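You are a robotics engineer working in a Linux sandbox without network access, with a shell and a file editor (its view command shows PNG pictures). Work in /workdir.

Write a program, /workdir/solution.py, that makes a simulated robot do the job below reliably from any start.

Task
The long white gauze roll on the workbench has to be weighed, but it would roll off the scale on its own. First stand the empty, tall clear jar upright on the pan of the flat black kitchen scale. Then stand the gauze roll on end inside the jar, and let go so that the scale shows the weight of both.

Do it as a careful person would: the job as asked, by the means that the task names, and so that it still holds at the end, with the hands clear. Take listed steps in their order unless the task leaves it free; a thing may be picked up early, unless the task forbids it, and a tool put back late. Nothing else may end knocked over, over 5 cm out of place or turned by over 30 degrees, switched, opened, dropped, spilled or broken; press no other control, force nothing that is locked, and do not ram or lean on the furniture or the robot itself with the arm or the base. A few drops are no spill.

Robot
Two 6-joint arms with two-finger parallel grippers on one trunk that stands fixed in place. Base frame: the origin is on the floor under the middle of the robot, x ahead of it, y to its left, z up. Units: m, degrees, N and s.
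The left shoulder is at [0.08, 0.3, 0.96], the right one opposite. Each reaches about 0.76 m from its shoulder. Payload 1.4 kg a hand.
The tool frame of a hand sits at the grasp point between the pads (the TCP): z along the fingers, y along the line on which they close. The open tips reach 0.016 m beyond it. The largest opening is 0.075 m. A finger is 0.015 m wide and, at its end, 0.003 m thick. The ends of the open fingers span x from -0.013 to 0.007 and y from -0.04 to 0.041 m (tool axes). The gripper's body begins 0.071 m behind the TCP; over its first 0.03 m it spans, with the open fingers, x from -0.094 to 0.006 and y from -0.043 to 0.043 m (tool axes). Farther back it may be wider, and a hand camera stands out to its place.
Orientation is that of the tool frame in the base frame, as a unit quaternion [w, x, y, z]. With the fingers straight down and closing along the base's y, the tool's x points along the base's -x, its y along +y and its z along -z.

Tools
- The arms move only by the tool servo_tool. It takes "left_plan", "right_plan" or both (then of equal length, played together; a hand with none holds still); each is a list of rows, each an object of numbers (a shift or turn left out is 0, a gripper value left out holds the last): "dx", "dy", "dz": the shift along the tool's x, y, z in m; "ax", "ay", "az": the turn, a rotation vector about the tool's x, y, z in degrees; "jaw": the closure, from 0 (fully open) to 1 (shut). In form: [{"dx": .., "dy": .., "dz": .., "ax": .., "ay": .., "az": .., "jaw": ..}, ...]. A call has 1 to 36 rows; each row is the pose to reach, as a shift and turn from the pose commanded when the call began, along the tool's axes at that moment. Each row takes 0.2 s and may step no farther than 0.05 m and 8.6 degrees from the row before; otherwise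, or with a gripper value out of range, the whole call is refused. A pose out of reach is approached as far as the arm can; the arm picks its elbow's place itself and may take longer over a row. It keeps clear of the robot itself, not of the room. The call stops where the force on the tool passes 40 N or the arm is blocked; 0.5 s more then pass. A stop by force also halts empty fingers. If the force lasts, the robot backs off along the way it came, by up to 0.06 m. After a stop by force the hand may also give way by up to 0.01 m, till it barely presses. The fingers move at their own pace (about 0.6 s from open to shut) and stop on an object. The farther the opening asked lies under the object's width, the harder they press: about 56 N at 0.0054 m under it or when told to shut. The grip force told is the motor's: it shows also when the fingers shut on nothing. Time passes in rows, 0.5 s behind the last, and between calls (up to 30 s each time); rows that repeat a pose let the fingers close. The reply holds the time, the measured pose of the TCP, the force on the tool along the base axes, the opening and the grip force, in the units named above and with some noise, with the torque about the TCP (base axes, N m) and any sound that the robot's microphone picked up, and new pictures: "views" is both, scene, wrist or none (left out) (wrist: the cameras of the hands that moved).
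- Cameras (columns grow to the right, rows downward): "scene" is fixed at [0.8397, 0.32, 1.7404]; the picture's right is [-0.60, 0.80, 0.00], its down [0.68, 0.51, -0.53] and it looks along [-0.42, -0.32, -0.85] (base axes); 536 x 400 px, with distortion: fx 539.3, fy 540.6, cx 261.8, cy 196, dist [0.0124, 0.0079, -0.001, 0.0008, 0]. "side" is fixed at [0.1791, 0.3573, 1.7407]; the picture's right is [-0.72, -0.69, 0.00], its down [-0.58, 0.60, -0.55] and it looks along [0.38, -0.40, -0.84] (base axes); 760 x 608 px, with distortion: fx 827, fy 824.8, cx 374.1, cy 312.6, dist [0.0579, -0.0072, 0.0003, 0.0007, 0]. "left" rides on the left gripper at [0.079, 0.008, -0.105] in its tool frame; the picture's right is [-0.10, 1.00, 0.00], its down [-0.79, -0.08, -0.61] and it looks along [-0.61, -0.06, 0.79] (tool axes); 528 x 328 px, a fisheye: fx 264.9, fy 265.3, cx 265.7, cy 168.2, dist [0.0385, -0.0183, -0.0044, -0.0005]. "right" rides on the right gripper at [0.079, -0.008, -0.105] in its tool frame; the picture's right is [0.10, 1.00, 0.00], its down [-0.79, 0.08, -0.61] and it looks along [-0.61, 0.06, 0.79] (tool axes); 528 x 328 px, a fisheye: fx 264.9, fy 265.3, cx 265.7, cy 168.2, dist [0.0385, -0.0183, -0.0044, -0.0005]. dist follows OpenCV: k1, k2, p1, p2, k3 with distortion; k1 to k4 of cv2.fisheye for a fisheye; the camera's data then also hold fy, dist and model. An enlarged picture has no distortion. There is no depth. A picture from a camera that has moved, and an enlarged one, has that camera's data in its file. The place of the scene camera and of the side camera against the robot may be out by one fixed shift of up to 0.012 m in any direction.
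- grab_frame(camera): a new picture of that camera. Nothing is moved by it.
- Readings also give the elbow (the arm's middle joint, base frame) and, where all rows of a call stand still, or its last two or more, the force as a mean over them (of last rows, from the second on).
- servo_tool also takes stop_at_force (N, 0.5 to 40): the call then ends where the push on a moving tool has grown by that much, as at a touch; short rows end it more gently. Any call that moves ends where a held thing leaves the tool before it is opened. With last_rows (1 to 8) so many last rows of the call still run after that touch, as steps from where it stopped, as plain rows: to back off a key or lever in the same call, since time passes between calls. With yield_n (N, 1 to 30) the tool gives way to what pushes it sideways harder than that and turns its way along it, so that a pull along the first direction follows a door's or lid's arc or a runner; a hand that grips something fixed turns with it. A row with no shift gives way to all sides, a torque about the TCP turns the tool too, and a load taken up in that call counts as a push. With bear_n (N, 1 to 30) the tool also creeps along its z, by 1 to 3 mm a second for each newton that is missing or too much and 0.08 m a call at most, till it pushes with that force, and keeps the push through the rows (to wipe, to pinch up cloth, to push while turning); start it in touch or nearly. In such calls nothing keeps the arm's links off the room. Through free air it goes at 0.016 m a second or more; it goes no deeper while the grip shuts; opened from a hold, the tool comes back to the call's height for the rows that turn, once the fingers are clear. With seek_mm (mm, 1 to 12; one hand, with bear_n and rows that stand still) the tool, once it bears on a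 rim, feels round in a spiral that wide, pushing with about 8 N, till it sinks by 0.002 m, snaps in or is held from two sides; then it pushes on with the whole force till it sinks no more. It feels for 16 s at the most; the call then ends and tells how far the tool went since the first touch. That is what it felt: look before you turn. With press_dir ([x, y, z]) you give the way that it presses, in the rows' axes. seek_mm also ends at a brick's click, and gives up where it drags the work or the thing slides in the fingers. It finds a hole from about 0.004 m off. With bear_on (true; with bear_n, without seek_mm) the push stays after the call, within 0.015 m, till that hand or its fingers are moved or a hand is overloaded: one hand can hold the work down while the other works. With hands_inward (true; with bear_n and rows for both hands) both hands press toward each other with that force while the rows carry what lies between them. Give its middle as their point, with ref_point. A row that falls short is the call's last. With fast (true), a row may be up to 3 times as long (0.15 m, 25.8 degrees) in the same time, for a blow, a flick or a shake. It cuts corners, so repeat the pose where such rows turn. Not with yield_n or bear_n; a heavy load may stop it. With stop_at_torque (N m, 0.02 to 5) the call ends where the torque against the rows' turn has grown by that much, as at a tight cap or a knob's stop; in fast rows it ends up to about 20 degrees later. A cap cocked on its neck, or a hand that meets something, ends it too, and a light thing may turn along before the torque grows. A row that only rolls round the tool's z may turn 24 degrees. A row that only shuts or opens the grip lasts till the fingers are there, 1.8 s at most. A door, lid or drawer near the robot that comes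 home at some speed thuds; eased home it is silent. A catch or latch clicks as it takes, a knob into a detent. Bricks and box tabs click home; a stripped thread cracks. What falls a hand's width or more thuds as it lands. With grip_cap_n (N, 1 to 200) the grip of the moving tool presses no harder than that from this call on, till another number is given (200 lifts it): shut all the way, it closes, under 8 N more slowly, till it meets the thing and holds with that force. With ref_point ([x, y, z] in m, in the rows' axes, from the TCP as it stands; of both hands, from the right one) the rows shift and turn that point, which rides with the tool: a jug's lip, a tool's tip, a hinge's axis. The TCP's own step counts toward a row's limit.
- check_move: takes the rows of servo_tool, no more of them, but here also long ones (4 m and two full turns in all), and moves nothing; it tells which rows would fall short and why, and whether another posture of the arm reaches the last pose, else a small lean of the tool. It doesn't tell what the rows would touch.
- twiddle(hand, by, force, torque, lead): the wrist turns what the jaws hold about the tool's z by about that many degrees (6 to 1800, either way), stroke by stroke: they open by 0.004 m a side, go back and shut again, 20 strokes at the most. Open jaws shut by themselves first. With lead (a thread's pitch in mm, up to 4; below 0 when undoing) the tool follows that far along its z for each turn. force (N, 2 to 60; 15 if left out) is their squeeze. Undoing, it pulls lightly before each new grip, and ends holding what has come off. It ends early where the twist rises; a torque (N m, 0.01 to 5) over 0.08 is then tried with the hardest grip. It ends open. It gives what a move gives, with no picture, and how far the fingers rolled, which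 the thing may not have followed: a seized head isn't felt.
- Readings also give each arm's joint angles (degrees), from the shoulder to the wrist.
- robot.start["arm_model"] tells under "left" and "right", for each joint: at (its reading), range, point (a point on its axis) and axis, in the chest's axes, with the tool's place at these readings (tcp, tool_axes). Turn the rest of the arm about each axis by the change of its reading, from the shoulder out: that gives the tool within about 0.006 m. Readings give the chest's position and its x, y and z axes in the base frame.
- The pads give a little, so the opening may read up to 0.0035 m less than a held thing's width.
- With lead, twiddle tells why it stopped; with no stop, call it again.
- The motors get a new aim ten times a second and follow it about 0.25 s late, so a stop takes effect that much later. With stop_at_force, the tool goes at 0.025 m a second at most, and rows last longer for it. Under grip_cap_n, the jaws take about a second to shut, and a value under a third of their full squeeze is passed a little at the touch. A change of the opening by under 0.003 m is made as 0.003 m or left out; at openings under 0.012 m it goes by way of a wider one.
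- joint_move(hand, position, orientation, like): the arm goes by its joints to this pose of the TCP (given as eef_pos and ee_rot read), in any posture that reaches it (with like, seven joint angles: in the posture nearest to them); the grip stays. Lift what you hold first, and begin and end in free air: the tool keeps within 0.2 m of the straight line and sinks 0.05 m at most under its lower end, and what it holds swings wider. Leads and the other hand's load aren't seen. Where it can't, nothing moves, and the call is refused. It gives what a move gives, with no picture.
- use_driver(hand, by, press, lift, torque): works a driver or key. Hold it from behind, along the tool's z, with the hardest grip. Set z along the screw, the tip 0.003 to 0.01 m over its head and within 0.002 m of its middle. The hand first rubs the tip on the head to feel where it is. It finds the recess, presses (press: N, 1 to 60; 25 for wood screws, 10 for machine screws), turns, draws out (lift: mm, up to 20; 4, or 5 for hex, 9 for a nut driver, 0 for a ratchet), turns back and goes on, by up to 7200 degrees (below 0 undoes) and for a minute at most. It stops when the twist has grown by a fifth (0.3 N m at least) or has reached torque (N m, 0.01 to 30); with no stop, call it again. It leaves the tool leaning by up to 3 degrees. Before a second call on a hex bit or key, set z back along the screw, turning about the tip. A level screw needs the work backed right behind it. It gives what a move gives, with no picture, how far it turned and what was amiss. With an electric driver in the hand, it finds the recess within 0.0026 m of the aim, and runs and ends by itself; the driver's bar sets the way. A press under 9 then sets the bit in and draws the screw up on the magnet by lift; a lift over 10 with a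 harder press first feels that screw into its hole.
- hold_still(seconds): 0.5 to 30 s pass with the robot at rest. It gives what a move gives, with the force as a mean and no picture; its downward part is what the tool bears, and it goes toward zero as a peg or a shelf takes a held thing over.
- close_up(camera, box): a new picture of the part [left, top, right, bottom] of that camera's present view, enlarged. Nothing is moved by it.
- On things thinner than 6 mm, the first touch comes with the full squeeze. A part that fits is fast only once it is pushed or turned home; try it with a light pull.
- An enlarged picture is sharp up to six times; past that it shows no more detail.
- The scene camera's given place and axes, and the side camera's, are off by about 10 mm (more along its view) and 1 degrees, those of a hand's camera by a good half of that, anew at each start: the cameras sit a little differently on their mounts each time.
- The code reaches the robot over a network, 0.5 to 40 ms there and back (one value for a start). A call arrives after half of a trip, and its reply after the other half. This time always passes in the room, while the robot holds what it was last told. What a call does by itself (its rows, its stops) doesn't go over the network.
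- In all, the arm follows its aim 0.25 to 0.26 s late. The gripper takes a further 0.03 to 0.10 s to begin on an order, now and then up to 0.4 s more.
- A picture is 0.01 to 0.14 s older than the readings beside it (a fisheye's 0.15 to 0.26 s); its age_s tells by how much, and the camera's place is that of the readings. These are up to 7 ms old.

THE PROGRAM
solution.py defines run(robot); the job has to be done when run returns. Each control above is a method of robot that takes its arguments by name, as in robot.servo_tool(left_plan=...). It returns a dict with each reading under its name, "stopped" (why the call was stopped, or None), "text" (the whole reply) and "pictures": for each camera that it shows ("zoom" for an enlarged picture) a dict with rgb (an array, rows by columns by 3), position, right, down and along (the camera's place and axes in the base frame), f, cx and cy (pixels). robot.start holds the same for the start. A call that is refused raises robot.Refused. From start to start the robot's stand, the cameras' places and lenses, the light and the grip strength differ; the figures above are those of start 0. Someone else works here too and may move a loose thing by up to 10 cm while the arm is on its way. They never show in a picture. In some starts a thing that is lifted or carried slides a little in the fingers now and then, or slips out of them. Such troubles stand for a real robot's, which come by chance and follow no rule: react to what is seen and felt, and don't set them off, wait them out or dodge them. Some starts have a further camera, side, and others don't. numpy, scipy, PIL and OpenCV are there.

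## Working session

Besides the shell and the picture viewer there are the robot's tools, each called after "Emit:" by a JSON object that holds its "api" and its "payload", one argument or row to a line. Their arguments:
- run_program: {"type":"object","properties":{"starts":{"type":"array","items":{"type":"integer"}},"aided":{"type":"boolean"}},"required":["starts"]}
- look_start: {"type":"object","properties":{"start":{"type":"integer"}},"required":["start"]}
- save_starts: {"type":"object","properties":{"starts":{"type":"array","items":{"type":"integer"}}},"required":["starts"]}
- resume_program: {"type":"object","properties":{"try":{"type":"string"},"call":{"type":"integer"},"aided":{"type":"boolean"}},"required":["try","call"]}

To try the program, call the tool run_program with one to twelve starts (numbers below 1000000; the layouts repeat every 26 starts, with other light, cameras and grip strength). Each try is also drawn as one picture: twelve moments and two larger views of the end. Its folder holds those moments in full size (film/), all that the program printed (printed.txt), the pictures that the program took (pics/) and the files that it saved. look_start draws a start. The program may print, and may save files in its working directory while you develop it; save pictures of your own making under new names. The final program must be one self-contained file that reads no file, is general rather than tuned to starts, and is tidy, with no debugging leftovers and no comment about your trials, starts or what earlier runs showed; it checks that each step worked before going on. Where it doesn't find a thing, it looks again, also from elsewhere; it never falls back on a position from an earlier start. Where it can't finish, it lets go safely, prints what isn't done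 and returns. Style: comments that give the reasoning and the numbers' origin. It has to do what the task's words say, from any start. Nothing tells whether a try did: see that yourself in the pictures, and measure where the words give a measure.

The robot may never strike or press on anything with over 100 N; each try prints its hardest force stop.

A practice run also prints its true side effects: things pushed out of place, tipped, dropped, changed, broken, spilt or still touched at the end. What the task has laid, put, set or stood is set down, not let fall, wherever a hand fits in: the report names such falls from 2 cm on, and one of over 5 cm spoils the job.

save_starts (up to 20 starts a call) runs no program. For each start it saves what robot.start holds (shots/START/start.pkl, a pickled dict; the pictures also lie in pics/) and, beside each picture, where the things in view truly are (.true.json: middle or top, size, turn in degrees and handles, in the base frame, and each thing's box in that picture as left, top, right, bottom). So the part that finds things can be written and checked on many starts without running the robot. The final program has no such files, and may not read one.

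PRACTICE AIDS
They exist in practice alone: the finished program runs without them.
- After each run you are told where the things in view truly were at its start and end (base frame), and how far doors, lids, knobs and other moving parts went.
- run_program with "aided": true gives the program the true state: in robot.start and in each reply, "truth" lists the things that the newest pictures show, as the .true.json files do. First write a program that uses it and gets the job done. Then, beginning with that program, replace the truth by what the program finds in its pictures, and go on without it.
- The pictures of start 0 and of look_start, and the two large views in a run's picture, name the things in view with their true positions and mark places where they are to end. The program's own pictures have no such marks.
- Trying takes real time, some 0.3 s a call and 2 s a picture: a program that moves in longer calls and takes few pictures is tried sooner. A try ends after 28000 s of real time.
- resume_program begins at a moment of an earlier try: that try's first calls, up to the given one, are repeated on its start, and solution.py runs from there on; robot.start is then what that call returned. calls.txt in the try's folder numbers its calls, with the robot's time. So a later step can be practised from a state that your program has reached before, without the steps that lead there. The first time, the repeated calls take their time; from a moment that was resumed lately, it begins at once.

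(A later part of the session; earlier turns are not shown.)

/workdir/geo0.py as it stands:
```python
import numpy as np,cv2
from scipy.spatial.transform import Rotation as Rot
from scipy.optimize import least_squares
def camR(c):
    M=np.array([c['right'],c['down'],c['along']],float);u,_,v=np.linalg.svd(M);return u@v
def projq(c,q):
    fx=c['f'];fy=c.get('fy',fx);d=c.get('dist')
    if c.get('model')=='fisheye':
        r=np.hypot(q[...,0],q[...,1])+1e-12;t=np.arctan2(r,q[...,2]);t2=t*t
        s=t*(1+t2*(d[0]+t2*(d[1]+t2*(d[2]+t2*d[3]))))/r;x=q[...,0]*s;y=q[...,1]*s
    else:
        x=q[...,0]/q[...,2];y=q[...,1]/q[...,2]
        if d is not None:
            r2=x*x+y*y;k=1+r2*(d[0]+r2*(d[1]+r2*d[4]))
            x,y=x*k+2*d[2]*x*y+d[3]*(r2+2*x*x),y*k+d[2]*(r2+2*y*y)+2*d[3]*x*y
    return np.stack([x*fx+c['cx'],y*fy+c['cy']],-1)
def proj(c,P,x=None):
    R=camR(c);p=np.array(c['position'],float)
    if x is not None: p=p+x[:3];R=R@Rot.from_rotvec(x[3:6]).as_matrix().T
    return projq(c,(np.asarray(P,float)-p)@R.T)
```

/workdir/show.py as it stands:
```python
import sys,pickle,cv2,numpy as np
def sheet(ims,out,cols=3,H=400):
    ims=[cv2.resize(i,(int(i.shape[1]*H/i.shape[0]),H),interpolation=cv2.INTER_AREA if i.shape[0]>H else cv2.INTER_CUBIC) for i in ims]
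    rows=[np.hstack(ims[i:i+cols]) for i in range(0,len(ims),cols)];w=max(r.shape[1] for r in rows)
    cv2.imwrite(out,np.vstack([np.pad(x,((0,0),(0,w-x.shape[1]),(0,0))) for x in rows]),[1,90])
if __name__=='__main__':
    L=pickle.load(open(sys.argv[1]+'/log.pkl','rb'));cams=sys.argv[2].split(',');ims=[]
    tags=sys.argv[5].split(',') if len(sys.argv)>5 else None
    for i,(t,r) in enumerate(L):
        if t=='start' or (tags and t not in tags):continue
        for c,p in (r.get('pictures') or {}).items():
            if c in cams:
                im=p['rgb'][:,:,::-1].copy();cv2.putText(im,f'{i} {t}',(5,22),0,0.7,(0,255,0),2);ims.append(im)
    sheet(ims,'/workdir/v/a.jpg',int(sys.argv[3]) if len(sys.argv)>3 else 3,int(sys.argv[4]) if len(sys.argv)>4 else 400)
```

Emit:
{"api": "run_program", "payload": {
  "starts": [3],
  "aided": true
}}

```text
start 3: the program ran to its end; ended at 50 s after 66 calls; force stops 0; side effects: none; picture: runs/006_start3/film.png
truly, at the start (base frame, m): clear jar middle [0.59, 0.181, 0.906], turned -147.0 degrees; kitchen scale pan top [0.598, 0.002, 0.838], turned 133.0 degrees; gauze roll middle [0.519, -0.206, 0.833], turned -80.0 degrees; steel comb middle [0.464, -0.221, 0.823], turned -112.0 degrees; tape roll middle [0.375, -0.121, 0.845], turned -118.0 degrees; alcohol bottle middle [0.306, -0.121, 0.894], turned 178.0 degrees; pink tub middle [0.514, 0.104, 0.872], turned -147.0 degrees; red spatula middle [0.516, 0.102, 0.874], turned -147.0 degrees; thin flex middle [0.361, -0.041, 0.812]; dryer nozzle middle [0.436, -0.012, 0.849], turned -110.0 degrees; kitchen scale tare button middle [0.637, 0.113, 0.839], slid to -0.0 (shut 0.0, open 0.002); old receipt middle [0.667, -0.15, 0.82], its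 own corners [[0.605, -0.109, 0.82], [0.61, -0.198, 0.82], [0.73, -0.192, 0.82], [0.725, -0.102, 0.82]], 100% lying open; black flex middle [0.719, -0.362, 0.853]; mauve rag middle [0.715, -0.428, 0.827], its own corners [[0.627, -0.361, 0.824], [0.657, -0.524, 0.821], [0.805, -0.468, 0.824], [0.78, -0.348, 0.823]], 81% lying open; pin brush middle [0.731, -0.268, 0.836], turned -72.0 degrees; black transformer middle [0.489, 0.044, 0.662], turned -137.0 degrees
truly, at the end (base frame, m): clear jar middle [0.605, 0.005, 0.924], turned -169.0 degrees; kitchen scale pan top [0.598, 0.002, 0.838], turned 133.0 degrees; gauze roll middle [0.607, 0.012, 0.96], turned 177.0 degrees; dryer nozzle middle [0.436, -0.012, 0.849], turned -110.0 degrees; red spatula middle [0.514, 0.1, 0.874], turned -149.0 degrees; pink tub middle [0.513, 0.103, 0.872], turned -149.0 degrees; kitchen scale middle [0.611, 0.014, 0.829], turned 133.0 degrees; tape roll middle [0.375, -0.121, 0.845], turned -118.0 degrees; kitchen scale tare button middle [0.637, 0.113, 0.839], slid to -0.0 (shut 0.0, open 0.002); thin flex middle [0.361, -0.041, 0.812]; alcohol bottle middle [0.306, -0.121, 0.894], turned 178.0 degrees; old receipt middle [0.667, -0.15, 0.82], its own corners [[0.605, -0.109, 0.82], [0.61, -0.198, 0.82], [0.73, -0.192, 0.82], [0.725, -0.102, 0.82]], 100% lying open; steel comb middle [0.464, -0.221, 0.823], turned -112.0 degrees; spare lead plug middle [0.745, -0.024, 0.835], turned -77.0 degrees; magenta tub middle [0.751, 0.171, 0.898], turned -137.0 degrees; amber drops bottle middle [0.784, -0.236, 0.852], turned -137.0 degrees
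truly, parts that move: kitchen scale tare button slides from 0 (shut) to 2 (open) mm: -0 at the start, -0 to -0 on the way, -0 at the end
gauze ': ([0.599, -0.002, 1.158], -80.0, 90, 1.04), 'kitche': ([0.598, 0.002, 0.838], 133.0, None, 0)}
  settle right err [ 0.8  0.1 -0.6] [-0.2 -0.2  0.1] stop None F [-7.1, -4.9, -6.1] q [28.3, 27.1, 0.0, 55.3, 7.5, 89.0, -0.3] open 0.0251 50.6 t 39.8 []
rdown0 right err [-0.9  1.7  4.5] [ 0.  -0.   0.1] stop None F [0.1, -0.5, 0.6] q [28.6, 26.8, 0.0, 97.9, -34.7, 89.3, -0.1] open 0.0251 51.1 t 42.4 []
## s12b 42.4 {'clear ': ([0.599, 0.001, 0.924], -170.0, 0, 0.838), 'gauze ': ([0.597, 0.001, 0.976], -73.0, 90, 0.858), 'kitche': ([0.598, 0.002, 0.838], 133.0, None, 0)}
rdown right err [0.1 0.1 1. ] [ 0.  -0.2  0. ] stop None F [0.8, 0.5, 2.1] q [28.6, 27.6, 0.0, 99.2, -37.0, 89.3, -0.1] open 0.0251 51.0 t 43.5 []
## s12c 43.5 {'clear ': ([0.599, 0.001, 0.924], -170.0, 0, 0.838), 'gauze ': ([0.597, 0.001, 0.967], -80.0, 91, 0.849), 'kitche': ([0.598, 0.002, 0.838], 133.0, None, 0)}
rdown right err [-0.1  0.3  2.7] [ 0.2 -0.4 -0.1] stop None F [0.8, 0.2, 2.3] q [28.6, 28.4, 0.0, 100.3, -39.4, 89.4, -0.1] open 0.0251 51.0 t 44.7 []
## s12c 44.7 {'clear ': ([0.599, 0.001, 0.924], -170.0, 0, 0.838), 'gauze ': ([0.598, 0.002, 0.96], -91.0, 91, 0.842), 'kitche': ([0.598, 0.002, 0.838], 133.0, None, 0)}
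rdown right err [ 0.9 -0.1  9.5] [ 0.6 -1.2  0. ] stop None F [0.4, 0.2, 2.3] q [28.6, 28.9, 0.0, 101.0, -41.9, 89.4, -0.1] open 0.0251 50.9 t 45.9 []
## s12c 45.9 {'clear ': ([0.6, 0.002, 0.924], -170.0, 0, 0.838), 'gauze ': ([0.6, 0.003, 0.96], -112.0, 92, 0.842), 'kitche': ([0.598, 0.002, 0.838], 133.0, None, 0)}
rdown right err [0.8 1.  9.2] [ 0.8 -1.3  0.1] stop None F [-0.7, -1.7, 3.5] q [28.6, 29.7, 0.0, 101.6, -44.8, 89.4, -0.1] open 0.0251 50.4 t 47.0 []
## s12c 47.0 {'clear ': ([0.605, 0.005, 0.924], -169.0, 0, 0.838), 'gauze ': ([0.603, 0.005, 0.96], -124.0, 94, 0.842), 'kitche': ([0.598, 0.002, 0.838], 133.0, None, 0)}
## s13 47.0 {'clear ': ([0.605, 0.005, 0.924], -169.0, 0, 0.838), 'gauze ': ([0.603, 0.005, 0.96], -124.0, 94, 0.842), 'kitche': ([0.598, 0.002, 0.838], 133.0, None, 0)}
ropen right err [  0.7   0.4 -14.6] [-0.7  1.4  0.2] stop None F [2.3, 0.6, 0.6] q [28.6, 30.9, 0.0, 101.7, -44.5, 89.1, 0.0] open 0.0746 0.0 t 48.9 []
rout right err [  1.    1.8 -10. ] [-0.7  1.2  0.1] stop None F [5.4, 3.1, -1.0] q [28.5, 13.2, 0.0, 120.8, -44.5, 88.9, 0.0] open 0.0746 0.0 t 50.4 []
## s14 50.4 {'clear ': ([0.605, 0.005, 0.924], -169.0, 0, 0.838), 'gauze ': ([0.609, 0.013, 0.96], 25.0, 89, 0.842), 'kitche': ([0.598, 0.002, 0.838], 133.0, None, 0)}
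```

```bash
cd /workdir; sed -n 9,48p runs/006_start3/printed.txt | sed -e "s/, 'gauze.*//" -e 's/ q \[.*\] open/ open/' | cut -c1-200; python3 show.py runs/006_start3 zoom,left 4 330 jar1,carry,jar2,jar3,out,away,over,down,end
```

```text
pre left err [0.1 1.5 3.2] [ 0.2  0.  -0.2] stop None F [6.3, -1.6, 3.1] open 0.0449 0.0 t 5.3 []
## s3 5.3 {'clear ': ([0.59, 0.181, 0.906], -147.0, 0, 0.82)
in0 left err [-1.7  0.5  9.9] [ 0.1 -1.  -0.1] stop None F [-0.5, -0.6, 3.6] open 0.0449 0.0 t 6.7 []
  settle left err [-0.6  0.5 -0.4] [-0.1 -0.3  0.1] stop None F [0.1, -0.6, 1.5] open 0.0449 0.0 t 7.4 []
close left err [0.4 0.3 0.5] [ 0.2 -0.2  0.1] stop None F [-0.8, 0.9, 1.5] open 0.0036 51.1 t 9.2 []
lift left err [ -2.9   2.  -15.4] [0.3 2.2 0.1] stop None F [-6.0, 0.5, -4.1] open 0.0036 51.0 t 10.6 []
## s4 10.6 {'clear ': ([0.58, 0.18, 0.94], -153.0, 3, 0.851)
carry left err [2.3 0.6 6.6] [ 0.4  0.2 -0.3] stop None F [-11.4, 5.6, -6.6] open 0.0036 51.1 t 13.6 []
## s5 13.6 {'clear ': ([0.6, 0.001, 0.944], -170.0, 3, 0.855)
down0 left err [ 1.4 -0.4 -2.6] [0.1 0.  0.1] stop None F [4.3, -1.7, 0.9] open 0.0036 51.5 t 14.6 []
## s5b 14.6 {'clear ': ([0.602, 0.0, 0.926], -170.0, 3, 0.837)
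down left err [ 0.5 -1.1  7.1] [-0.  -0.1 -0.3] stop stopped in row 2 (left hand): the force on the tool changed by as much as was asked; the commanded pose now lies on the row's line, as far along as
## s5c 15.5 {'clear ': ([0.603, -0.001, 0.926], -170.0, 2, 0.837)
## s6 15.5 {'clear ': ([0.603, -0.001, 0.926], -170.0, 2, 0.837)
open left err [-0.1  0.   0.1] [0. 0. 0.] stop None F [2.9, -0.6, -0.3] open 0.0376 0.1 t 17.1 []
out left err [ 3.1 -0.1 -3.4] [ 0.1  0.1 -0.1] stop None F [0.6, 0.0, -2.4] open 0.0376 0.1 t 18.4 []
  margin 36.66388901125696
away left err [ 0.4 -0.9  6.9] [-0.  -0.5  0.7] stop None F [4.2, 0.5, 4.7] open 0.0376 0.0 t 20.6 []
## s7 20.6 {'clear ': ([0.599, 0.001, 0.924], -170.0, 0, 0.838)
up right err [-1.9 -0.5 -5.2] [0.2 0.8 0.1] stop None F [-3.3, -0.7, -3.6] open 0.0749 0.0 t 21.8 []
lean 0
  margin 13.396686233079194
rpre right err [1.6 1.6 8.4] [-0.2 -0.9  0.6] stop None F [-10.8, 3.2, -1.9] open 0.0531 0.1 t 24.5 []
## s8 24.5 {'clear ': ([0.599, 0.001, 0.924], -170.0, 0, 0.838)
lean 0
rpre2 right err [-1.9 -4.1  2.3] [-0.1 -0.1 -0.3] stop None F [-12.3, -0.3, -2.1] open 0.0531 0.1 t 25.5 []
rin right err [4.6 0.6 3.7] [-0.  -0.9 -0.3] stop None F [1.0, -0.7, 2.8] open 0.0531 0.0 t 27.7 []
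rclose right err [ 0.   0.  -1.5] [0. 0. 0.] stop None F [3.9, -1.0, 2.1] open 0.0254 51.3 t 29.7 []
rlift right err [  0.9   3.6 -14.5] [ 0.   1.3 -0.3] stop None F [3.4, 0.7, -0.5] open 0.0251 51.2 t 31.1 []
## s9 31.1 {'clear ': ([0.599, 0.001, 0.924], -170.0, 0, 0.838)
[16, 19, 22, 26, 30, 35, 41, 46, 52, 58, 65, 71, 73, 72, 66, 61, 55, 50, 45, 39]
rup right err [-1.6 -3.9  3.4] [ 0.1  0.5 -0.1] stop None F [5.1, 1.1, 1.7] open 0.0251 51.5 t 35.7 []
## s10 35.7 {'clear ': ([0.599, 0.001, 0.924], -170.0, 0, 0.838)
rhigh right err [-4.3  1.3  2.2] [ 0.3 -0.4  0.4] stop None F [-0.3, -0.1, 0.3] open 0.0251 51.1 t 37.1 []
## s11 37.1 {'clear ': ([0.599, 0.001, 0.924], -170.0, 0, 0.838)
off [-0.0005  0.0068 -0.0832]
rover right err [ 0.4 -2.9  3.7] [-0.2 -0.2 -0.4] stop None F [-5.1, -2.3, -2.6] open 0.0251 50.8 t 39.0 []
## s12 39.0 {'clear ': ([0.599, 0.001, 0.924], -170.0, 0, 0.838)
  settle right err [ 0.8  0.1 -0.6] [-0.2 -0.2  0.1] stop None F [-7.1, -4.9, -6.1] open 0.0251 50.6 t 39.8 []
rdown0 right err [-0.9  1.7  4.5] [ 0.  -0.   0.1] stop None F [0.1, -0.5, 0.6] open 0.0251 51.1 t 42.4 []
```

View /workdir/v/a.jpg

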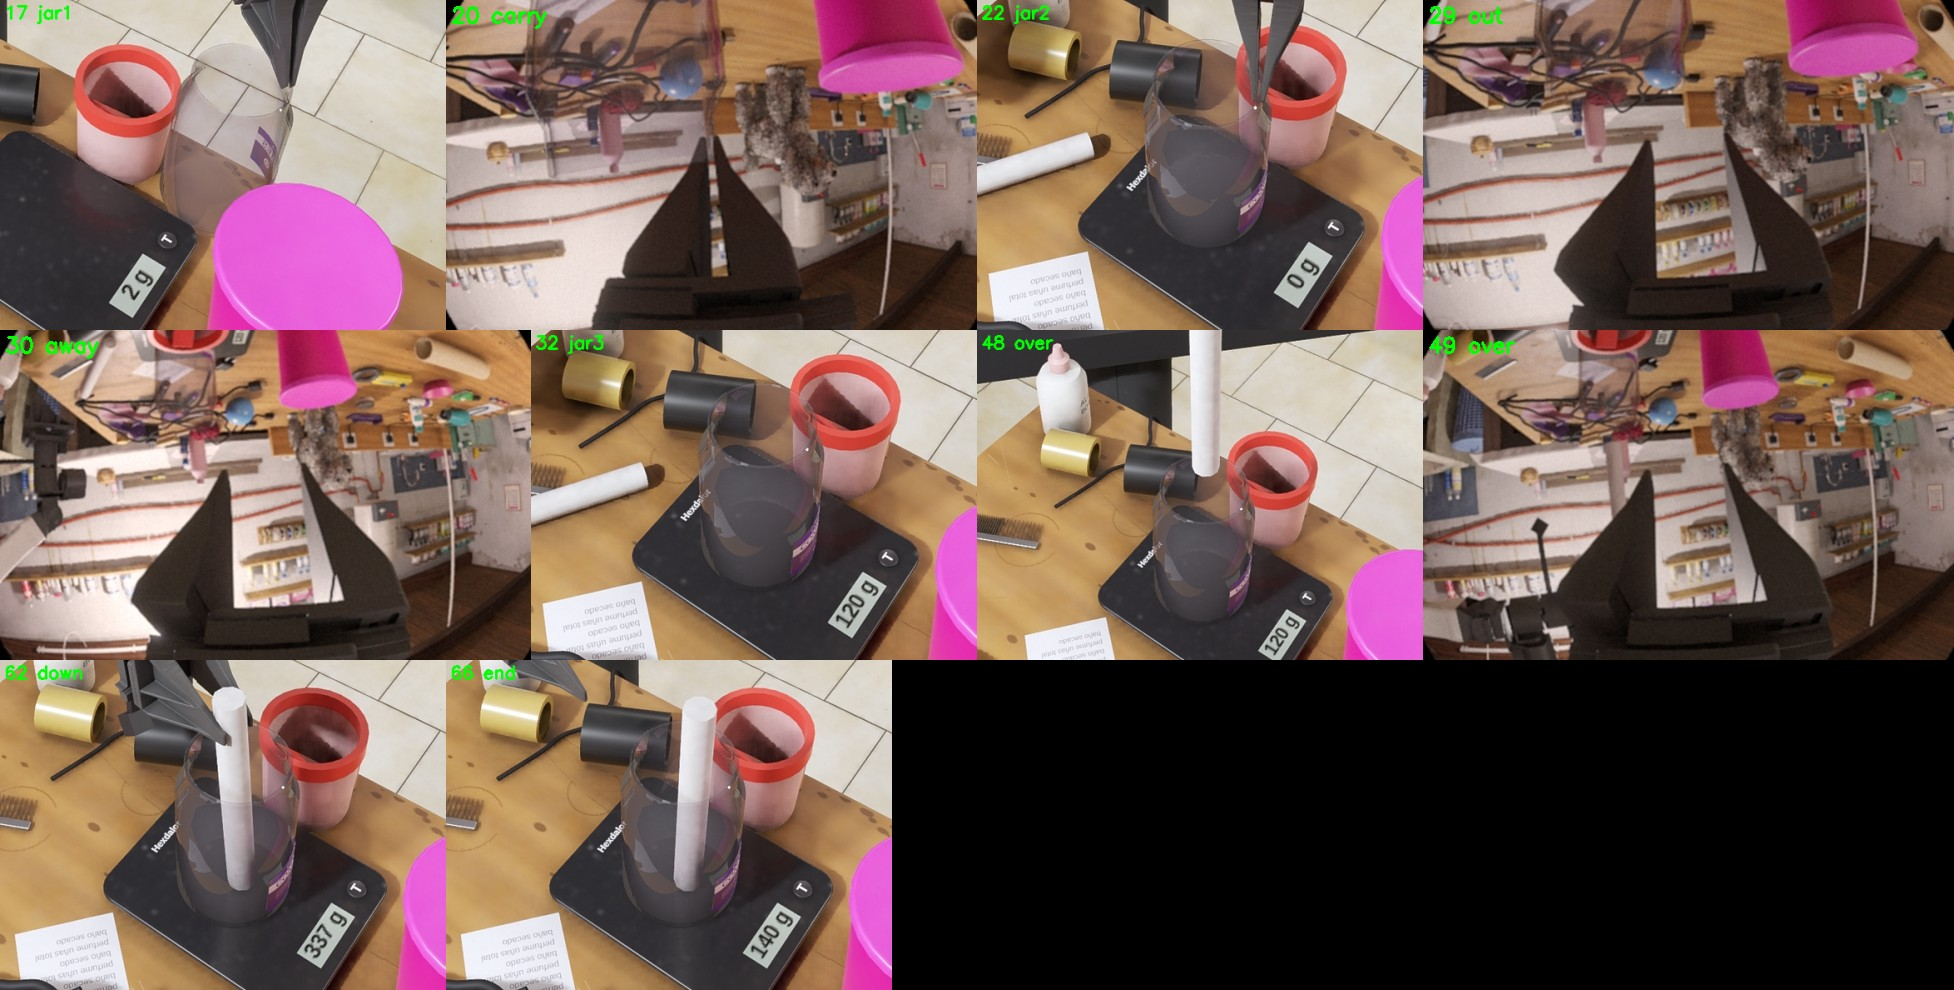

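```bash
cd /workdir; cat > quiet.py <<'E'
import builtins
_f=open('out.txt','w')
def print(*a): builtins.print(*a,file=_f,flush=True)
E
cat quiet.py lib1.py geo0.py aid1.py > solution.py
```

```text
(no output)
```

Emit:
{"api": "run_program", "payload": {
  "starts": [0,1,2,4,6,9,13,19],
  "aided": true
}}

```text
start 0: the program ran to its end; ended at 20 s after 32 calls; force stops 0; side effects: none; picture: runs/007_start0/film.png
truly, at the start (base frame, m): clear jar middle [0.59, 0.226, 0.906], turned -142.0 degrees; kitchen scale pan top [0.612, 0.048, 0.838], turned 138.0 degrees; gauze roll middle [0.55, -0.166, 0.833], turned -75.0 degrees; steel comb middle [0.497, -0.186, 0.823], turned -107.0 degrees; pink tub middle [0.521, 0.143, 0.872], turned -142.0 degrees; red spatula middle [0.522, 0.141, 0.874], turned -142.0 degrees; tape roll middle [0.4, -0.092, 0.845], turned -113.0 degrees; alcohol bottle middle [0.332, -0.098, 0.894], turned -177.0 degrees; dryer nozzle middle [0.452, 0.021, 0.849], turned -106.0 degrees; kitchen scale tare button middle [0.642, 0.162, 0.839], slid to -0.0 (shut 0.0, open 0.002); thin flex middle [0.38, -0.014, 0.812]; black transformer middle [0.5, 0.081, 0.662], turned -132.0 degrees; kitchen scale middle [0.625, 0.062, 0.829], turned 138.0 degrees; magenta tub middle [0.75, 0.229, 0.898], turned -132.0 degrees; old receipt middle [0.694, -0.098, 0.82], its own corners [[0.629, -0.061, 0.82], [0.641, -0.151, 0.82], [0.759, -0.135, 0.82], [0.747, -0.045, 0.82]], 100% lying open; black flex middle [0.763, -0.305, 0.853]
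truly, at the end (base frame, m): clear jar middle [0.62, 0.152, 0.926], turned -151.0 degrees; kitchen scale pan top [0.612, 0.048, 0.838], turned 138.0 degrees; gauze roll middle [0.55, -0.166, 0.833], turned -75.0 degrees; steel comb middle [0.497, -0.186, 0.823], turned -107.0 degrees; tape roll middle [0.4, -0.092, 0.845], turned -113.0 degrees; alcohol bottle middle [0.332, -0.098, 0.894], turned -177.0 degrees; thin flex middle [0.38, -0.014, 0.812]; red spatula middle [0.521, 0.141, 0.874], turned -142.0 degrees; pink tub middle [0.519, 0.143, 0.872], turned -142.0 degrees; dryer nozzle middle [0.452, 0.021, 0.849], turned -106.0 degrees; old receipt middle [0.694, -0.098, 0.82], its own corners [[0.629, -0.061, 0.82], [0.641, -0.151, 0.82], [0.759, -0.135, 0.82], [0.747, -0.045, 0.82]], 100% lying open; black flex middle [0.763, -0.305, 0.853]; mauve rag middle [0.765, -0.371, 0.827], its own corners [[0.671, -0.311, 0.824], [0.714, -0.471, 0.821], [0.857, -0.403, 0.824], [0.822, -0.285, 0.823]], 81% lying open; kitchen scale tare button middle [0.642, 0.162, 0.839], slid to 0.0001 (shut 0.0, open 0.002); pin brush middle [0.767, -0.21, 0.836], turned -67.0 degrees; magenta tub middle [0.75, 0.229, 0.898], turned -132.0 degrees
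truly, parts that move: kitchen scale tare button slides from 0 (shut) to 2 (open) mm: -0 at the start, -0 to 0.1 on the way, 0.1 at the end

start 1: the program ran to its end; ended at 46 s after 60 calls; force stops 1, the hardest at 40 N; side effects: none; picture: runs/007_start1/film.png
truly, at the start (base frame, m): clear jar middle [0.582, 0.192, 0.906], turned -140.0 degrees; kitchen scale pan top [0.612, 0.016, 0.838], turned 140.0 degrees; gauze roll middle [0.558, -0.2, 0.833], turned -73.0 degrees; steel comb middle [0.505, -0.222, 0.823], turned -105.0 degrees; alcohol bottle middle [0.337, -0.141, 0.894], turned -175.0 degrees; tape roll middle [0.405, -0.133, 0.845], turned -111.0 degrees; pink tub middle [0.516, 0.107, 0.872], turned -140.0 degrees; red spatula middle [0.518, 0.105, 0.874], turned -140.0 degrees; thin flex middle [0.381, -0.055, 0.812]; dryer nozzle middle [0.452, -0.017, 0.849], turned -103.0 degrees; kitchen scale tare button middle [0.637, 0.131, 0.839], slid to -0.0 (shut 0.0, open 0.002); black transformer middle [0.498, 0.044, 0.662], turned -130.0 degrees; old receipt middle [0.699, -0.127, 0.82], its own corners [[0.632, -0.093, 0.82], [0.647, -0.182, 0.82], [0.765, -0.161, 0.82], [0.75, -0.072, 0.82]], 100% lying open; kitchen scale middle [0.623, 0.03, 0.829], turned 140.0 degrees; magenta tub middle [0.742, 0.202, 0.898], turned -130.0 degrees; black flex middle [0.776, -0.331, 0.853]
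truly, at the end (base frame, m): clear jar middle [0.61, 0.021, 0.924], turned -179.0 degrees; kitchen scale pan top [0.613, 0.015, 0.838], turned 139.0 degrees; gauze roll middle [0.616, 0.022, 0.96], turned 13.0 degrees; red spatula middle [0.513, 0.099, 0.874], turned -142.0 degrees; dryer nozzle middle [0.452, -0.017, 0.849], turned -103.0 degrees; pink tub middle [0.512, 0.102, 0.872], turned -142.0 degrees; kitchen scale middle [0.625, 0.029, 0.829], turned 139.0 degrees; tape roll middle [0.405, -0.133, 0.845], turned -111.0 degrees; kitchen scale tare button middle [0.64, 0.13, 0.839], slid to -0.0 (shut 0.0, open 0.002); alcohol bottle middle [0.337, -0.141, 0.894], turned -175.0 degrees; thin flex middle [0.381, -0.055, 0.812]; old receipt middle [0.699, -0.127, 0.82], its own corners [[0.632, -0.093, 0.82], [0.647, -0.182, 0.82], [0.765, -0.161, 0.82], [0.75, -0.072, 0.82]], 100% lying open; steel comb middle [0.503, -0.223, 0.823], turned -104.0 degrees; spare lead plug middle [0.763, 0.007, 0.834], turned -72.0 degrees; magenta tub middle [0.742, 0.202, 0.898], turned -130.0 degrees; amber drops bottle middle [0.825, -0.198, 0.852], turned -130.0 degrees
truly, parts that move: kitchen scale tare button slides from 0 (shut) to 2 (open) mm: -0 at the start, -0 to -0 on the way, -0 at the end

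start 2: the program ran to its end; ended at 33 s after 43 calls; force stops 0; side effects: none; picture: runs/007_start2/film.png
truly, at the start (base frame, m): clear jar middle [0.533, 0.239, 0.906], turned -140.0 degrees; kitchen scale pan top [0.563, 0.062, 0.838], turned 140.0 degrees; gauze roll middle [0.511, -0.155, 0.833], turned -72.0 degrees; steel comb middle [0.458, -0.176, 0.823], turned -105.0 degrees; pink tub middle [0.468, 0.153, 0.872], turned -140.0 degrees; tape roll middle [0.357, -0.087, 0.845], turned -110.0 degrees; red spatula middle [0.469, 0.151, 0.874], turned -140.0 degrees; alcohol bottle middle [0.289, -0.096, 0.894], turned -175.0 degrees; dryer nozzle middle [0.404, 0.028, 0.849], turned -103.0 degrees; thin flex middle [0.333, -0.01, 0.812]; kitchen scale tare button middle [0.588, 0.177, 0.839], slid to -0.0 (shut 0.0, open 0.002); black flex middle [0.729, -0.284, 0.853]; black transformer middle [0.45, 0.09, 0.662], turned -130.0 degrees; old receipt middle [0.651, -0.08, 0.82], its own corners [[0.584, -0.047, 0.82], [0.6, -0.135, 0.82], [0.718, -0.114, 0.82], [0.702, -0.026, 0.82]], 100% lying open; mauve rag middle [0.733, -0.35, 0.827], its own corners [[0.637, -0.294, 0.824], [0.687, -0.452, 0.821], [0.827, -0.378, 0.824], [0.787, -0.262, 0.823]], 81% lying open; kitchen scale middle [0.575, 0.076, 0.829], turned 140.0 degrees
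truly, at the end (base frame, m): clear jar middle [0.575, 0.073, 0.924], turned -170.0 degrees; kitchen scale pan top [0.563, 0.062, 0.838], turned 140.0 degrees; gauze roll middle [0.539, -0.149, 0.833], turned -75.0 degrees; steel comb middle [0.458, -0.176, 0.823], turned -105.0 degrees; old receipt middle [0.651, -0.08, 0.82], its own corners [[0.584, -0.047, 0.82], [0.6, -0.135, 0.82], [0.718, -0.114, 0.82], [0.702, -0.026, 0.82]], 100% lying open; black flex middle [0.727, -0.287, 0.851]; tape roll middle [0.357, -0.087, 0.845], turned -110.0 degrees; pin brush middle [0.729, -0.189, 0.836], turned -65.0 degrees; mauve rag middle [0.733, -0.35, 0.827], its own corners [[0.636, -0.296, 0.824], [0.687, -0.453, 0.821], [0.827, -0.378, 0.824], [0.787, -0.262, 0.823]], 82% lying open; black flex middle [0.769, -0.242, 0.845]; alcohol bottle middle [0.289, -0.096, 0.894], turned -175.0 degrees; red spatula middle [0.469, 0.151, 0.874], turned -140.0 degrees; amber drops bottle middle [0.778, -0.151, 0.852], turned -130.0 degrees; pink tub middle [0.468, 0.153, 0.872], turned -140.0 degrees; dryer nozzle middle [0.404, 0.028, 0.849], turned -103.0 degrees; thin flex middle [0.333, -0.01, 0.812]
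truly, parts that move: kitchen scale tare button slides from 0 (shut) to 2 (open) mm: -0 at the start, -0 to -0 on the way, -0 at the end

start 4: the program ran to its end; ended at 49 s after 65 calls; force stops 0; side effects: none; picture: runs/007_start4/film.png
truly, at the start (base frame, m): clear jar middle [0.596, 0.112, 0.906], turned -149.0 degrees; kitchen scale pan top [0.598, -0.067, 0.838], turned 131.0 degrees; gauze roll middle [0.512, -0.273, 0.833], turned -81.0 degrees; steel comb middle [0.456, -0.286, 0.823], turned -114.0 degrees; tape roll middle [0.371, -0.183, 0.845], turned -119.0 degrees; alcohol bottle middle [0.302, -0.181, 0.894], turned 176.0 degrees; thin flex middle [0.359, -0.102, 0.812]; dryer nozzle middle [0.435, -0.076, 0.849], turned -112.0 degrees; old receipt middle [0.662, -0.222, 0.82], its own corners [[0.601, -0.178, 0.82], [0.603, -0.268, 0.82], [0.723, -0.266, 0.82], [0.721, -0.176, 0.82]], 100% lying open; pink tub middle [0.517, 0.038, 0.872], turned -149.0 degrees; red spatula middle [0.519, 0.035, 0.874], turned -149.0 degrees; kitchen scale middle [0.611, -0.055, 0.829], turned 131.0 degrees; black flex middle [0.707, -0.435, 0.853]; pin brush middle [0.722, -0.341, 0.836], turned -74.0 degrees; kitchen scale tare button middle [0.64, 0.043, 0.839], slid to -0.0 (shut 0.0, open 0.002); mauve rag middle [0.701, -0.501, 0.827], its own corners [[0.615, -0.431, 0.824], [0.64, -0.595, 0.821], [0.79, -0.543, 0.824], [0.768, -0.423, 0.823]], 81% lying open
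truly, at the end (base frame, m): clear jar middle [0.623, -0.019, 0.924], turned -174.0 degrees; kitchen scale pan top [0.598, -0.067, 0.838], turned 131.0 degrees; gauze roll middle [0.632, -0.022, 0.96], turned 19.0 degrees; red spatula middle [0.519, 0.035, 0.874], turned -149.0 degrees; pink tub middle [0.517, 0.038, 0.872], turned -149.0 degrees; kitchen scale middle [0.611, -0.055, 0.829], turned 131.0 degrees; dryer nozzle middle [0.435, -0.076, 0.849], turned -112.0 degrees; kitchen scale tare button middle [0.64, 0.043, 0.839], slid to -0.0 (shut 0.0, open 0.002); magenta tub middle [0.755, 0.097, 0.898], turned -139.0 degrees; spare lead plug middle [0.743, -0.098, 0.834], turned -78.0 degrees; tape roll middle [0.371, -0.183, 0.845], turned -119.0 degrees; thin flex middle [0.359, -0.102, 0.812]; old receipt middle [0.662, -0.222, 0.82], its own corners [[0.601, -0.178, 0.82], [0.603, -0.268, 0.82], [0.723, -0.266, 0.82], [0.721, -0.176, 0.82]], 100% lying open; alcohol bottle middle [0.302, -0.181, 0.894], turned 176.0 degrees; steel comb middle [0.451, -0.289, 0.823], turned -110.0 degrees; black transformer middle [0.49, -0.022, 0.662], turned -139.0 degrees
truly, parts that move: kitchen scale tare button slides from 0 (shut) to 2 (open) mm: -0 at the start, -0 to -0 on the way, -0 at the end

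start 6: the program crashed; ended at 1 s after 4 calls; force stops 0; side effects: none; picture: runs/007_start6/film.png
truly, at the start (base frame, m): clear jar middle [0.599, 0.108, 0.906], turned -149.0 degrees; kitchen scale pan top [0.601, -0.071, 0.838], turned 131.0 degrees; gauze roll middle [0.515, -0.277, 0.833], turned -82.0 degrees; steel comb middle [0.459, -0.29, 0.823], turned -114.0 degrees; tape roll middle [0.374, -0.186, 0.845], turned -119.0 degrees; alcohol bottle middle [0.305, -0.184, 0.894], turned 176.0 degrees; thin flex middle [0.362, -0.106, 0.812]; dryer nozzle middle [0.438, -0.08, 0.849], turned -112.0 degrees; old receipt middle [0.665, -0.226, 0.82], its own corners [[0.604, -0.182, 0.82], [0.606, -0.272, 0.82], [0.726, -0.27, 0.82], [0.724, -0.18, 0.82]], 100% lying open; pink tub middle [0.521, 0.034, 0.872], turned -149.0 degrees; red spatula middle [0.522, 0.032, 0.874], turned -149.0 degrees; kitchen scale middle [0.614, -0.059, 0.829], turned 131.0 degrees; black flex middle [0.71, -0.439, 0.853]; pin brush middle [0.725, -0.345, 0.836], turned -74.0 degrees; kitchen scale tare button middle [0.643, 0.039, 0.839], slid to -0.0 (shut 0.0, open 0.002); black transformer middle [0.493, -0.026, 0.662], turned -139.0 degrees
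truly, at the end (base frame, m): clear jar middle [0.599, 0.108, 0.906], turned -149.0 degrees; kitchen scale pan top [0.601, -0.071, 0.838], turned 131.0 degrees; gauze roll middle [0.515, -0.277, 0.833], turned -82.0 degrees; steel comb middle [0.459, -0.29, 0.823], turned -114.0 degrees; tape roll middle [0.374, -0.186, 0.845], turned -119.0 degrees; alcohol bottle middle [0.305, -0.184, 0.894], turned 176.0 degrees; thin flex middle [0.362, -0.106, 0.812]; dryer nozzle middle [0.438, -0.08, 0.849], turned -112.0 degrees; old receipt middle [0.665, -0.226, 0.82], its own corners [[0.604, -0.182, 0.82], [0.606, -0.272, 0.82], [0.726, -0.27, 0.82], [0.724, -0.18, 0.82]], 100% lying open; kitchen scale middle [0.614, -0.059, 0.829], turned 131.0 degrees; black flex middle [0.71, -0.439, 0.853]; red spatula middle [0.522, 0.032, 0.874], turned -149.0 degrees; pink tub middle [0.521, 0.034, 0.872], turned -149.0 degrees; pin brush middle [0.725, -0.345, 0.836], turned -74.0 degrees; black transformer middle [0.493, -0.026, 0.662], turned -139.0 degrees; mauve rag middle [0.704, -0.505, 0.827], its own corners [[0.618, -0.435, 0.824], [0.642, -0.599, 0.821], [0.792, -0.547, 0.824], [0.77, -0.427, 0.823]], 81% lying open
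truly, parts that move: kitchen scale tare button slides from 0 (shut) to 2 (open) mm: -0 at the start, -0 to -0 on the way, -0 at the end
Traceback (most recent call last):
  File "solution.py", line 127, in run
    try: go(b)
         ~~^^^
  File "solution.py", line 147, in go
    b.jmove(h,top-0.10*u+0.07*Z,tool(az,25),tag='look1',views='wrist');hzoom(b,h,top-0.03*Z,0.09,'look1')
    ~~~~~~~^^^^^^^^^^^^^^^^^^^^^^^^^^^^^^^^^^^^^^^^^^^^^^^^^^^^^^^^^^^
  File "solution.py", line 91, in jmove
    P=[K.fk(q0+(q1-q0)*i/n) for i in range(n+1)]
                ~~^~~
TypeError: unsupported operand type(s) for -: 'NoneType' and 'float'

start 9: the program ran to its end; ended at 50 s after 68 calls; force stops 0; side effects: none; picture: runs/007_start9/film.png
truly, at the start (base frame, m): clear jar middle [0.566, 0.166, 0.906], turned -139.0 degrees; kitchen scale pan top [0.599, -0.009, 0.838], turned 141.0 degrees; gauze roll middle [0.55, -0.227, 0.833], turned -71.0 degrees; steel comb middle [0.498, -0.25, 0.823], turned -104.0 degrees; tape roll middle [0.396, -0.163, 0.845], turned -109.0 degrees; alcohol bottle middle [0.328, -0.172, 0.894], turned -174.0 degrees; thin flex middle [0.37, -0.085, 0.812]; pink tub middle [0.502, 0.08, 0.872], turned -139.0 degrees; red spatula middle [0.504, 0.078, 0.874], turned -139.0 degrees; dryer nozzle middle [0.441, -0.046, 0.849], turned -102.0 degrees; kitchen scale tare button middle [0.622, 0.106, 0.839], slid to -0.0 (shut 0.0, open 0.002); old receipt middle [0.689, -0.151, 0.82], its own corners [[0.622, -0.118, 0.82], [0.639, -0.206, 0.82], [0.757, -0.183, 0.82], [0.74, -0.095, 0.82]], 100% lying open; magenta tub middle [0.726, 0.179, 0.898], turned -129.0 degrees; kitchen scale middle [0.611, 0.005, 0.829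], turned 141.0 degrees; black transformer middle [0.485, 0.016, 0.662], turned -129.0 degrees; black flex middle [0.771, -0.353, 0.853]
truly, at the end (base frame, m): clear jar middle [0.607, -0.01, 0.924], turned -160.0 degrees; kitchen scale pan top [0.599, -0.01, 0.838], turned 141.0 degrees; gauze roll middle [0.614, -0.006, 0.96], turned -138.0 degrees; dryer nozzle middle [0.441, -0.046, 0.849], turned -102.0 degrees; red spatula middle [0.503, 0.077, 0.874], turned -139.0 degrees; pink tub middle [0.502, 0.079, 0.872], turned -139.0 degrees; kitchen scale middle [0.611, 0.004, 0.829], turned 141.0 degrees; tape roll middle [0.396, -0.163, 0.845], turned -109.0 degrees; kitchen scale tare button middle [0.622, 0.106, 0.839], slid to -0.0 (shut 0.0, open 0.002); thin flex middle [0.37, -0.085, 0.812]; alcohol bottle middle [0.328, -0.172, 0.894], turned -174.0 degrees; old receipt middle [0.689, -0.151, 0.82], its own corners [[0.622, -0.118, 0.82], [0.639, -0.206, 0.82], [0.757, -0.183, 0.82], [0.74, -0.095, 0.82]], 100% lying open; steel comb middle [0.498, -0.25, 0.823], turned -103.0 degrees; spare lead plug middle [0.75, -0.014, 0.835], turned -71.0 degrees; magenta tub middle [0.726, 0.179, 0.898], turned -129.0 degrees; amber drops bottle middle [0.817, -0.219, 0.852], turned -129.0 degrees
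truly, parts that move: kitchen scale tare button slides from 0 (shut) to 2 (open) mm: -0 at the start, -0 to -0 on the way, -0 at the end

start 13: the program ran to its end; ended at 48 s after 64 calls; force stops 0; side effects: none; picture: runs/007_start13/film.png
truly, at the start (base frame, m): clear jar middle [0.537, 0.262, 0.906], turned -139.0 degrees; kitchen scale pan top [0.57, 0.086, 0.838], turned 141.0 degrees; gauze roll middle [0.522, -0.132, 0.833], turned -71.0 degrees; steel comb middle [0.47, -0.155, 0.823], turned -104.0 degrees; pink tub middle [0.473, 0.175, 0.872], turned -139.0 degrees; red spatula middle [0.475, 0.173, 0.874], turned -138.0 degrees; tape roll middle [0.367, -0.068, 0.845], turned -109.0 degrees; alcohol bottle middle [0.299, -0.078, 0.894], turned -174.0 degrees; dryer nozzle middle [0.412, 0.049, 0.849], turned -102.0 degrees; thin flex middle [0.342, 0.009, 0.812]; kitchen scale tare button middle [0.593, 0.202, 0.839], slid to -0.0 (shut 0.0, open 0.002); black transformer middle [0.456, 0.111, 0.662], turned -129.0 degrees; kitchen scale middle [0.582, 0.1, 0.829], turned 141.0 degrees; black flex middle [0.743, -0.257, 0.853]; mauve rag middle [0.749, -0.323, 0.827], its own corners [[0.651, -0.269, 0.824], [0.705, -0.426, 0.821], [0.843, -0.349, 0.824], [0.8, -0.234, 0.823]], 81% lying open; old receipt middle [0.661, -0.055, 0.82], its own corners [[0.593, -0.023, 0.82], [0.611, -0.111, 0.82], [0.729, -0.087, 0.82], [0.711, 0.001, 0.82]], 100% lying open
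truly, at the end (base frame, m): clear jar middle [0.568, 0.092, 0.924], turned -171.0 degrees; kitchen scale pan top [0.572, 0.085, 0.838], turned 140.0 degrees; gauze roll middle [0.56, 0.09, 0.96], turned -107.0 degrees; red spatula middle [0.466, 0.165, 0.874], turned -140.0 degrees; dryer nozzle middle [0.412, 0.049, 0.849], turned -102.0 degrees; pink tub middle [0.465, 0.167, 0.872], turned -140.0 degrees; kitchen scale middle [0.584, 0.098, 0.829], turned 140.0 degrees; tape roll middle [0.367, -0.068, 0.845], turned -109.0 degrees; kitchen scale tare button middle [0.598, 0.2, 0.839], slid to -0.0 (shut 0.0, open 0.002); thin flex middle [0.342, 0.009, 0.812]; alcohol bottle middle [0.299, -0.078, 0.894], turned -174.0 degrees; old receipt middle [0.661, -0.055, 0.82], its own corners [[0.593, -0.023, 0.82], [0.611, -0.111, 0.82], [0.729, -0.087, 0.82], [0.711, 0.001, 0.82]], 100% lying open; steel comb middle [0.467, -0.156, 0.823], turned -101.0 degrees; spare lead plug middle [0.723, 0.079, 0.834], turned -70.0 degrees; magenta tub middle [0.697, 0.275, 0.898], turned -129.0 degrees; amber drops bottle middle [0.789, -0.123, 0.852], turned -129.0 degrees
truly, parts that move: kitchen scale tare button slides from 0 (shut) to 2 (open) mm: -0 at the start, -0 to -0 on the way, -0 at the end

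start 19: the program ran to its end; ended at 50 s after 67 calls; force stops 0; side effects: none; picture: runs/007_start19/film.png
truly, at the start (base frame, m): clear jar middle [0.564, 0.113, 0.906], turned -148.0 degrees; kitchen scale pan top [0.57, -0.066, 0.838], turned 132.0 degrees; gauze roll middle [0.487, -0.273, 0.833], turned -80.0 degrees; steel comb middle [0.432, -0.288, 0.823], turned -113.0 degrees; tape roll middle [0.345, -0.186, 0.845], turned -118.0 degrees; alcohol bottle middle [0.276, -0.185, 0.894], turned 177.0 degrees; thin flex middle [0.332, -0.106, 0.812]; dryer nozzle middle [0.407, -0.078, 0.849], turned -111.0 degrees; old receipt middle [0.637, -0.22, 0.82], its own corners [[0.575, -0.177, 0.82], [0.578, -0.267, 0.82], [0.698, -0.262, 0.82], [0.695, -0.172, 0.82]], 100% lying open; pink tub middle [0.487, 0.037, 0.872], turned -148.0 degrees; red spatula middle [0.489, 0.035, 0.874], turned -148.0 degrees; kitchen scale middle [0.583, -0.054, 0.829], turned 132.0 degrees; black flex middle [0.686, -0.432, 0.853]; pin brush middle [0.699, -0.338, 0.836], turned -73.0 degrees; kitchen scale tare button middle [0.61, 0.045, 0.839], slid to -0.0 (shut 0.0, open 0.002); mauve rag middle [0.681, -0.498, 0.827], its own corners [[0.593, -0.43, 0.824], [0.621, -0.593, 0.821], [0.77, -0.539, 0.824], [0.746, -0.418, 0.823]], 81% lying open
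truly, at the end (base frame, m): clear jar middle [0.582, -0.063, 0.924], turned -177.0 degrees; kitchen scale pan top [0.57, -0.066, 0.838], turned 132.0 degrees; gauze roll middle [0.57, -0.066, 0.959], turned -165.0 degrees; dryer nozzle middle [0.407, -0.078, 0.849], turned -111.0 degrees; red spatula middle [0.487, 0.033, 0.874], turned -147.0 degrees; pink tub middle [0.485, 0.036, 0.872], turned -147.0 degrees; kitchen scale middle [0.583, -0.054, 0.829], turned 132.0 degrees; tape roll middle [0.345, -0.186, 0.845], turned -118.0 degrees; thin flex middle [0.332, -0.106, 0.812]; alcohol bottle middle [0.276, -0.185, 0.894], turned 177.0 degrees; steel comb middle [0.43, -0.288, 0.823], turned -111.0 degrees; kitchen scale tare button middle [0.61, 0.045, 0.839], slid to -0.0 (shut 0.0, open 0.002); old receipt middle [0.637, -0.22, 0.82], its own corners [[0.575, -0.177, 0.82], [0.578, -0.267, 0.82], [0.698, -0.262, 0.82], [0.695, -0.172, 0.82]], 100% lying open; spare lead plug middle [0.716, -0.094, 0.835], turned -78.0 degrees; magenta tub middle [0.724, 0.101, 0.898], turned -138.0 degrees; black transformer middle [0.461, -0.023, 0.662], turned -138.0 degrees
truly, parts that move: kitchen scale tare button slides from 0 (shut) to 2 (open) mm: -0 at the start, -0 to -0 on the way, -0 at the end
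```

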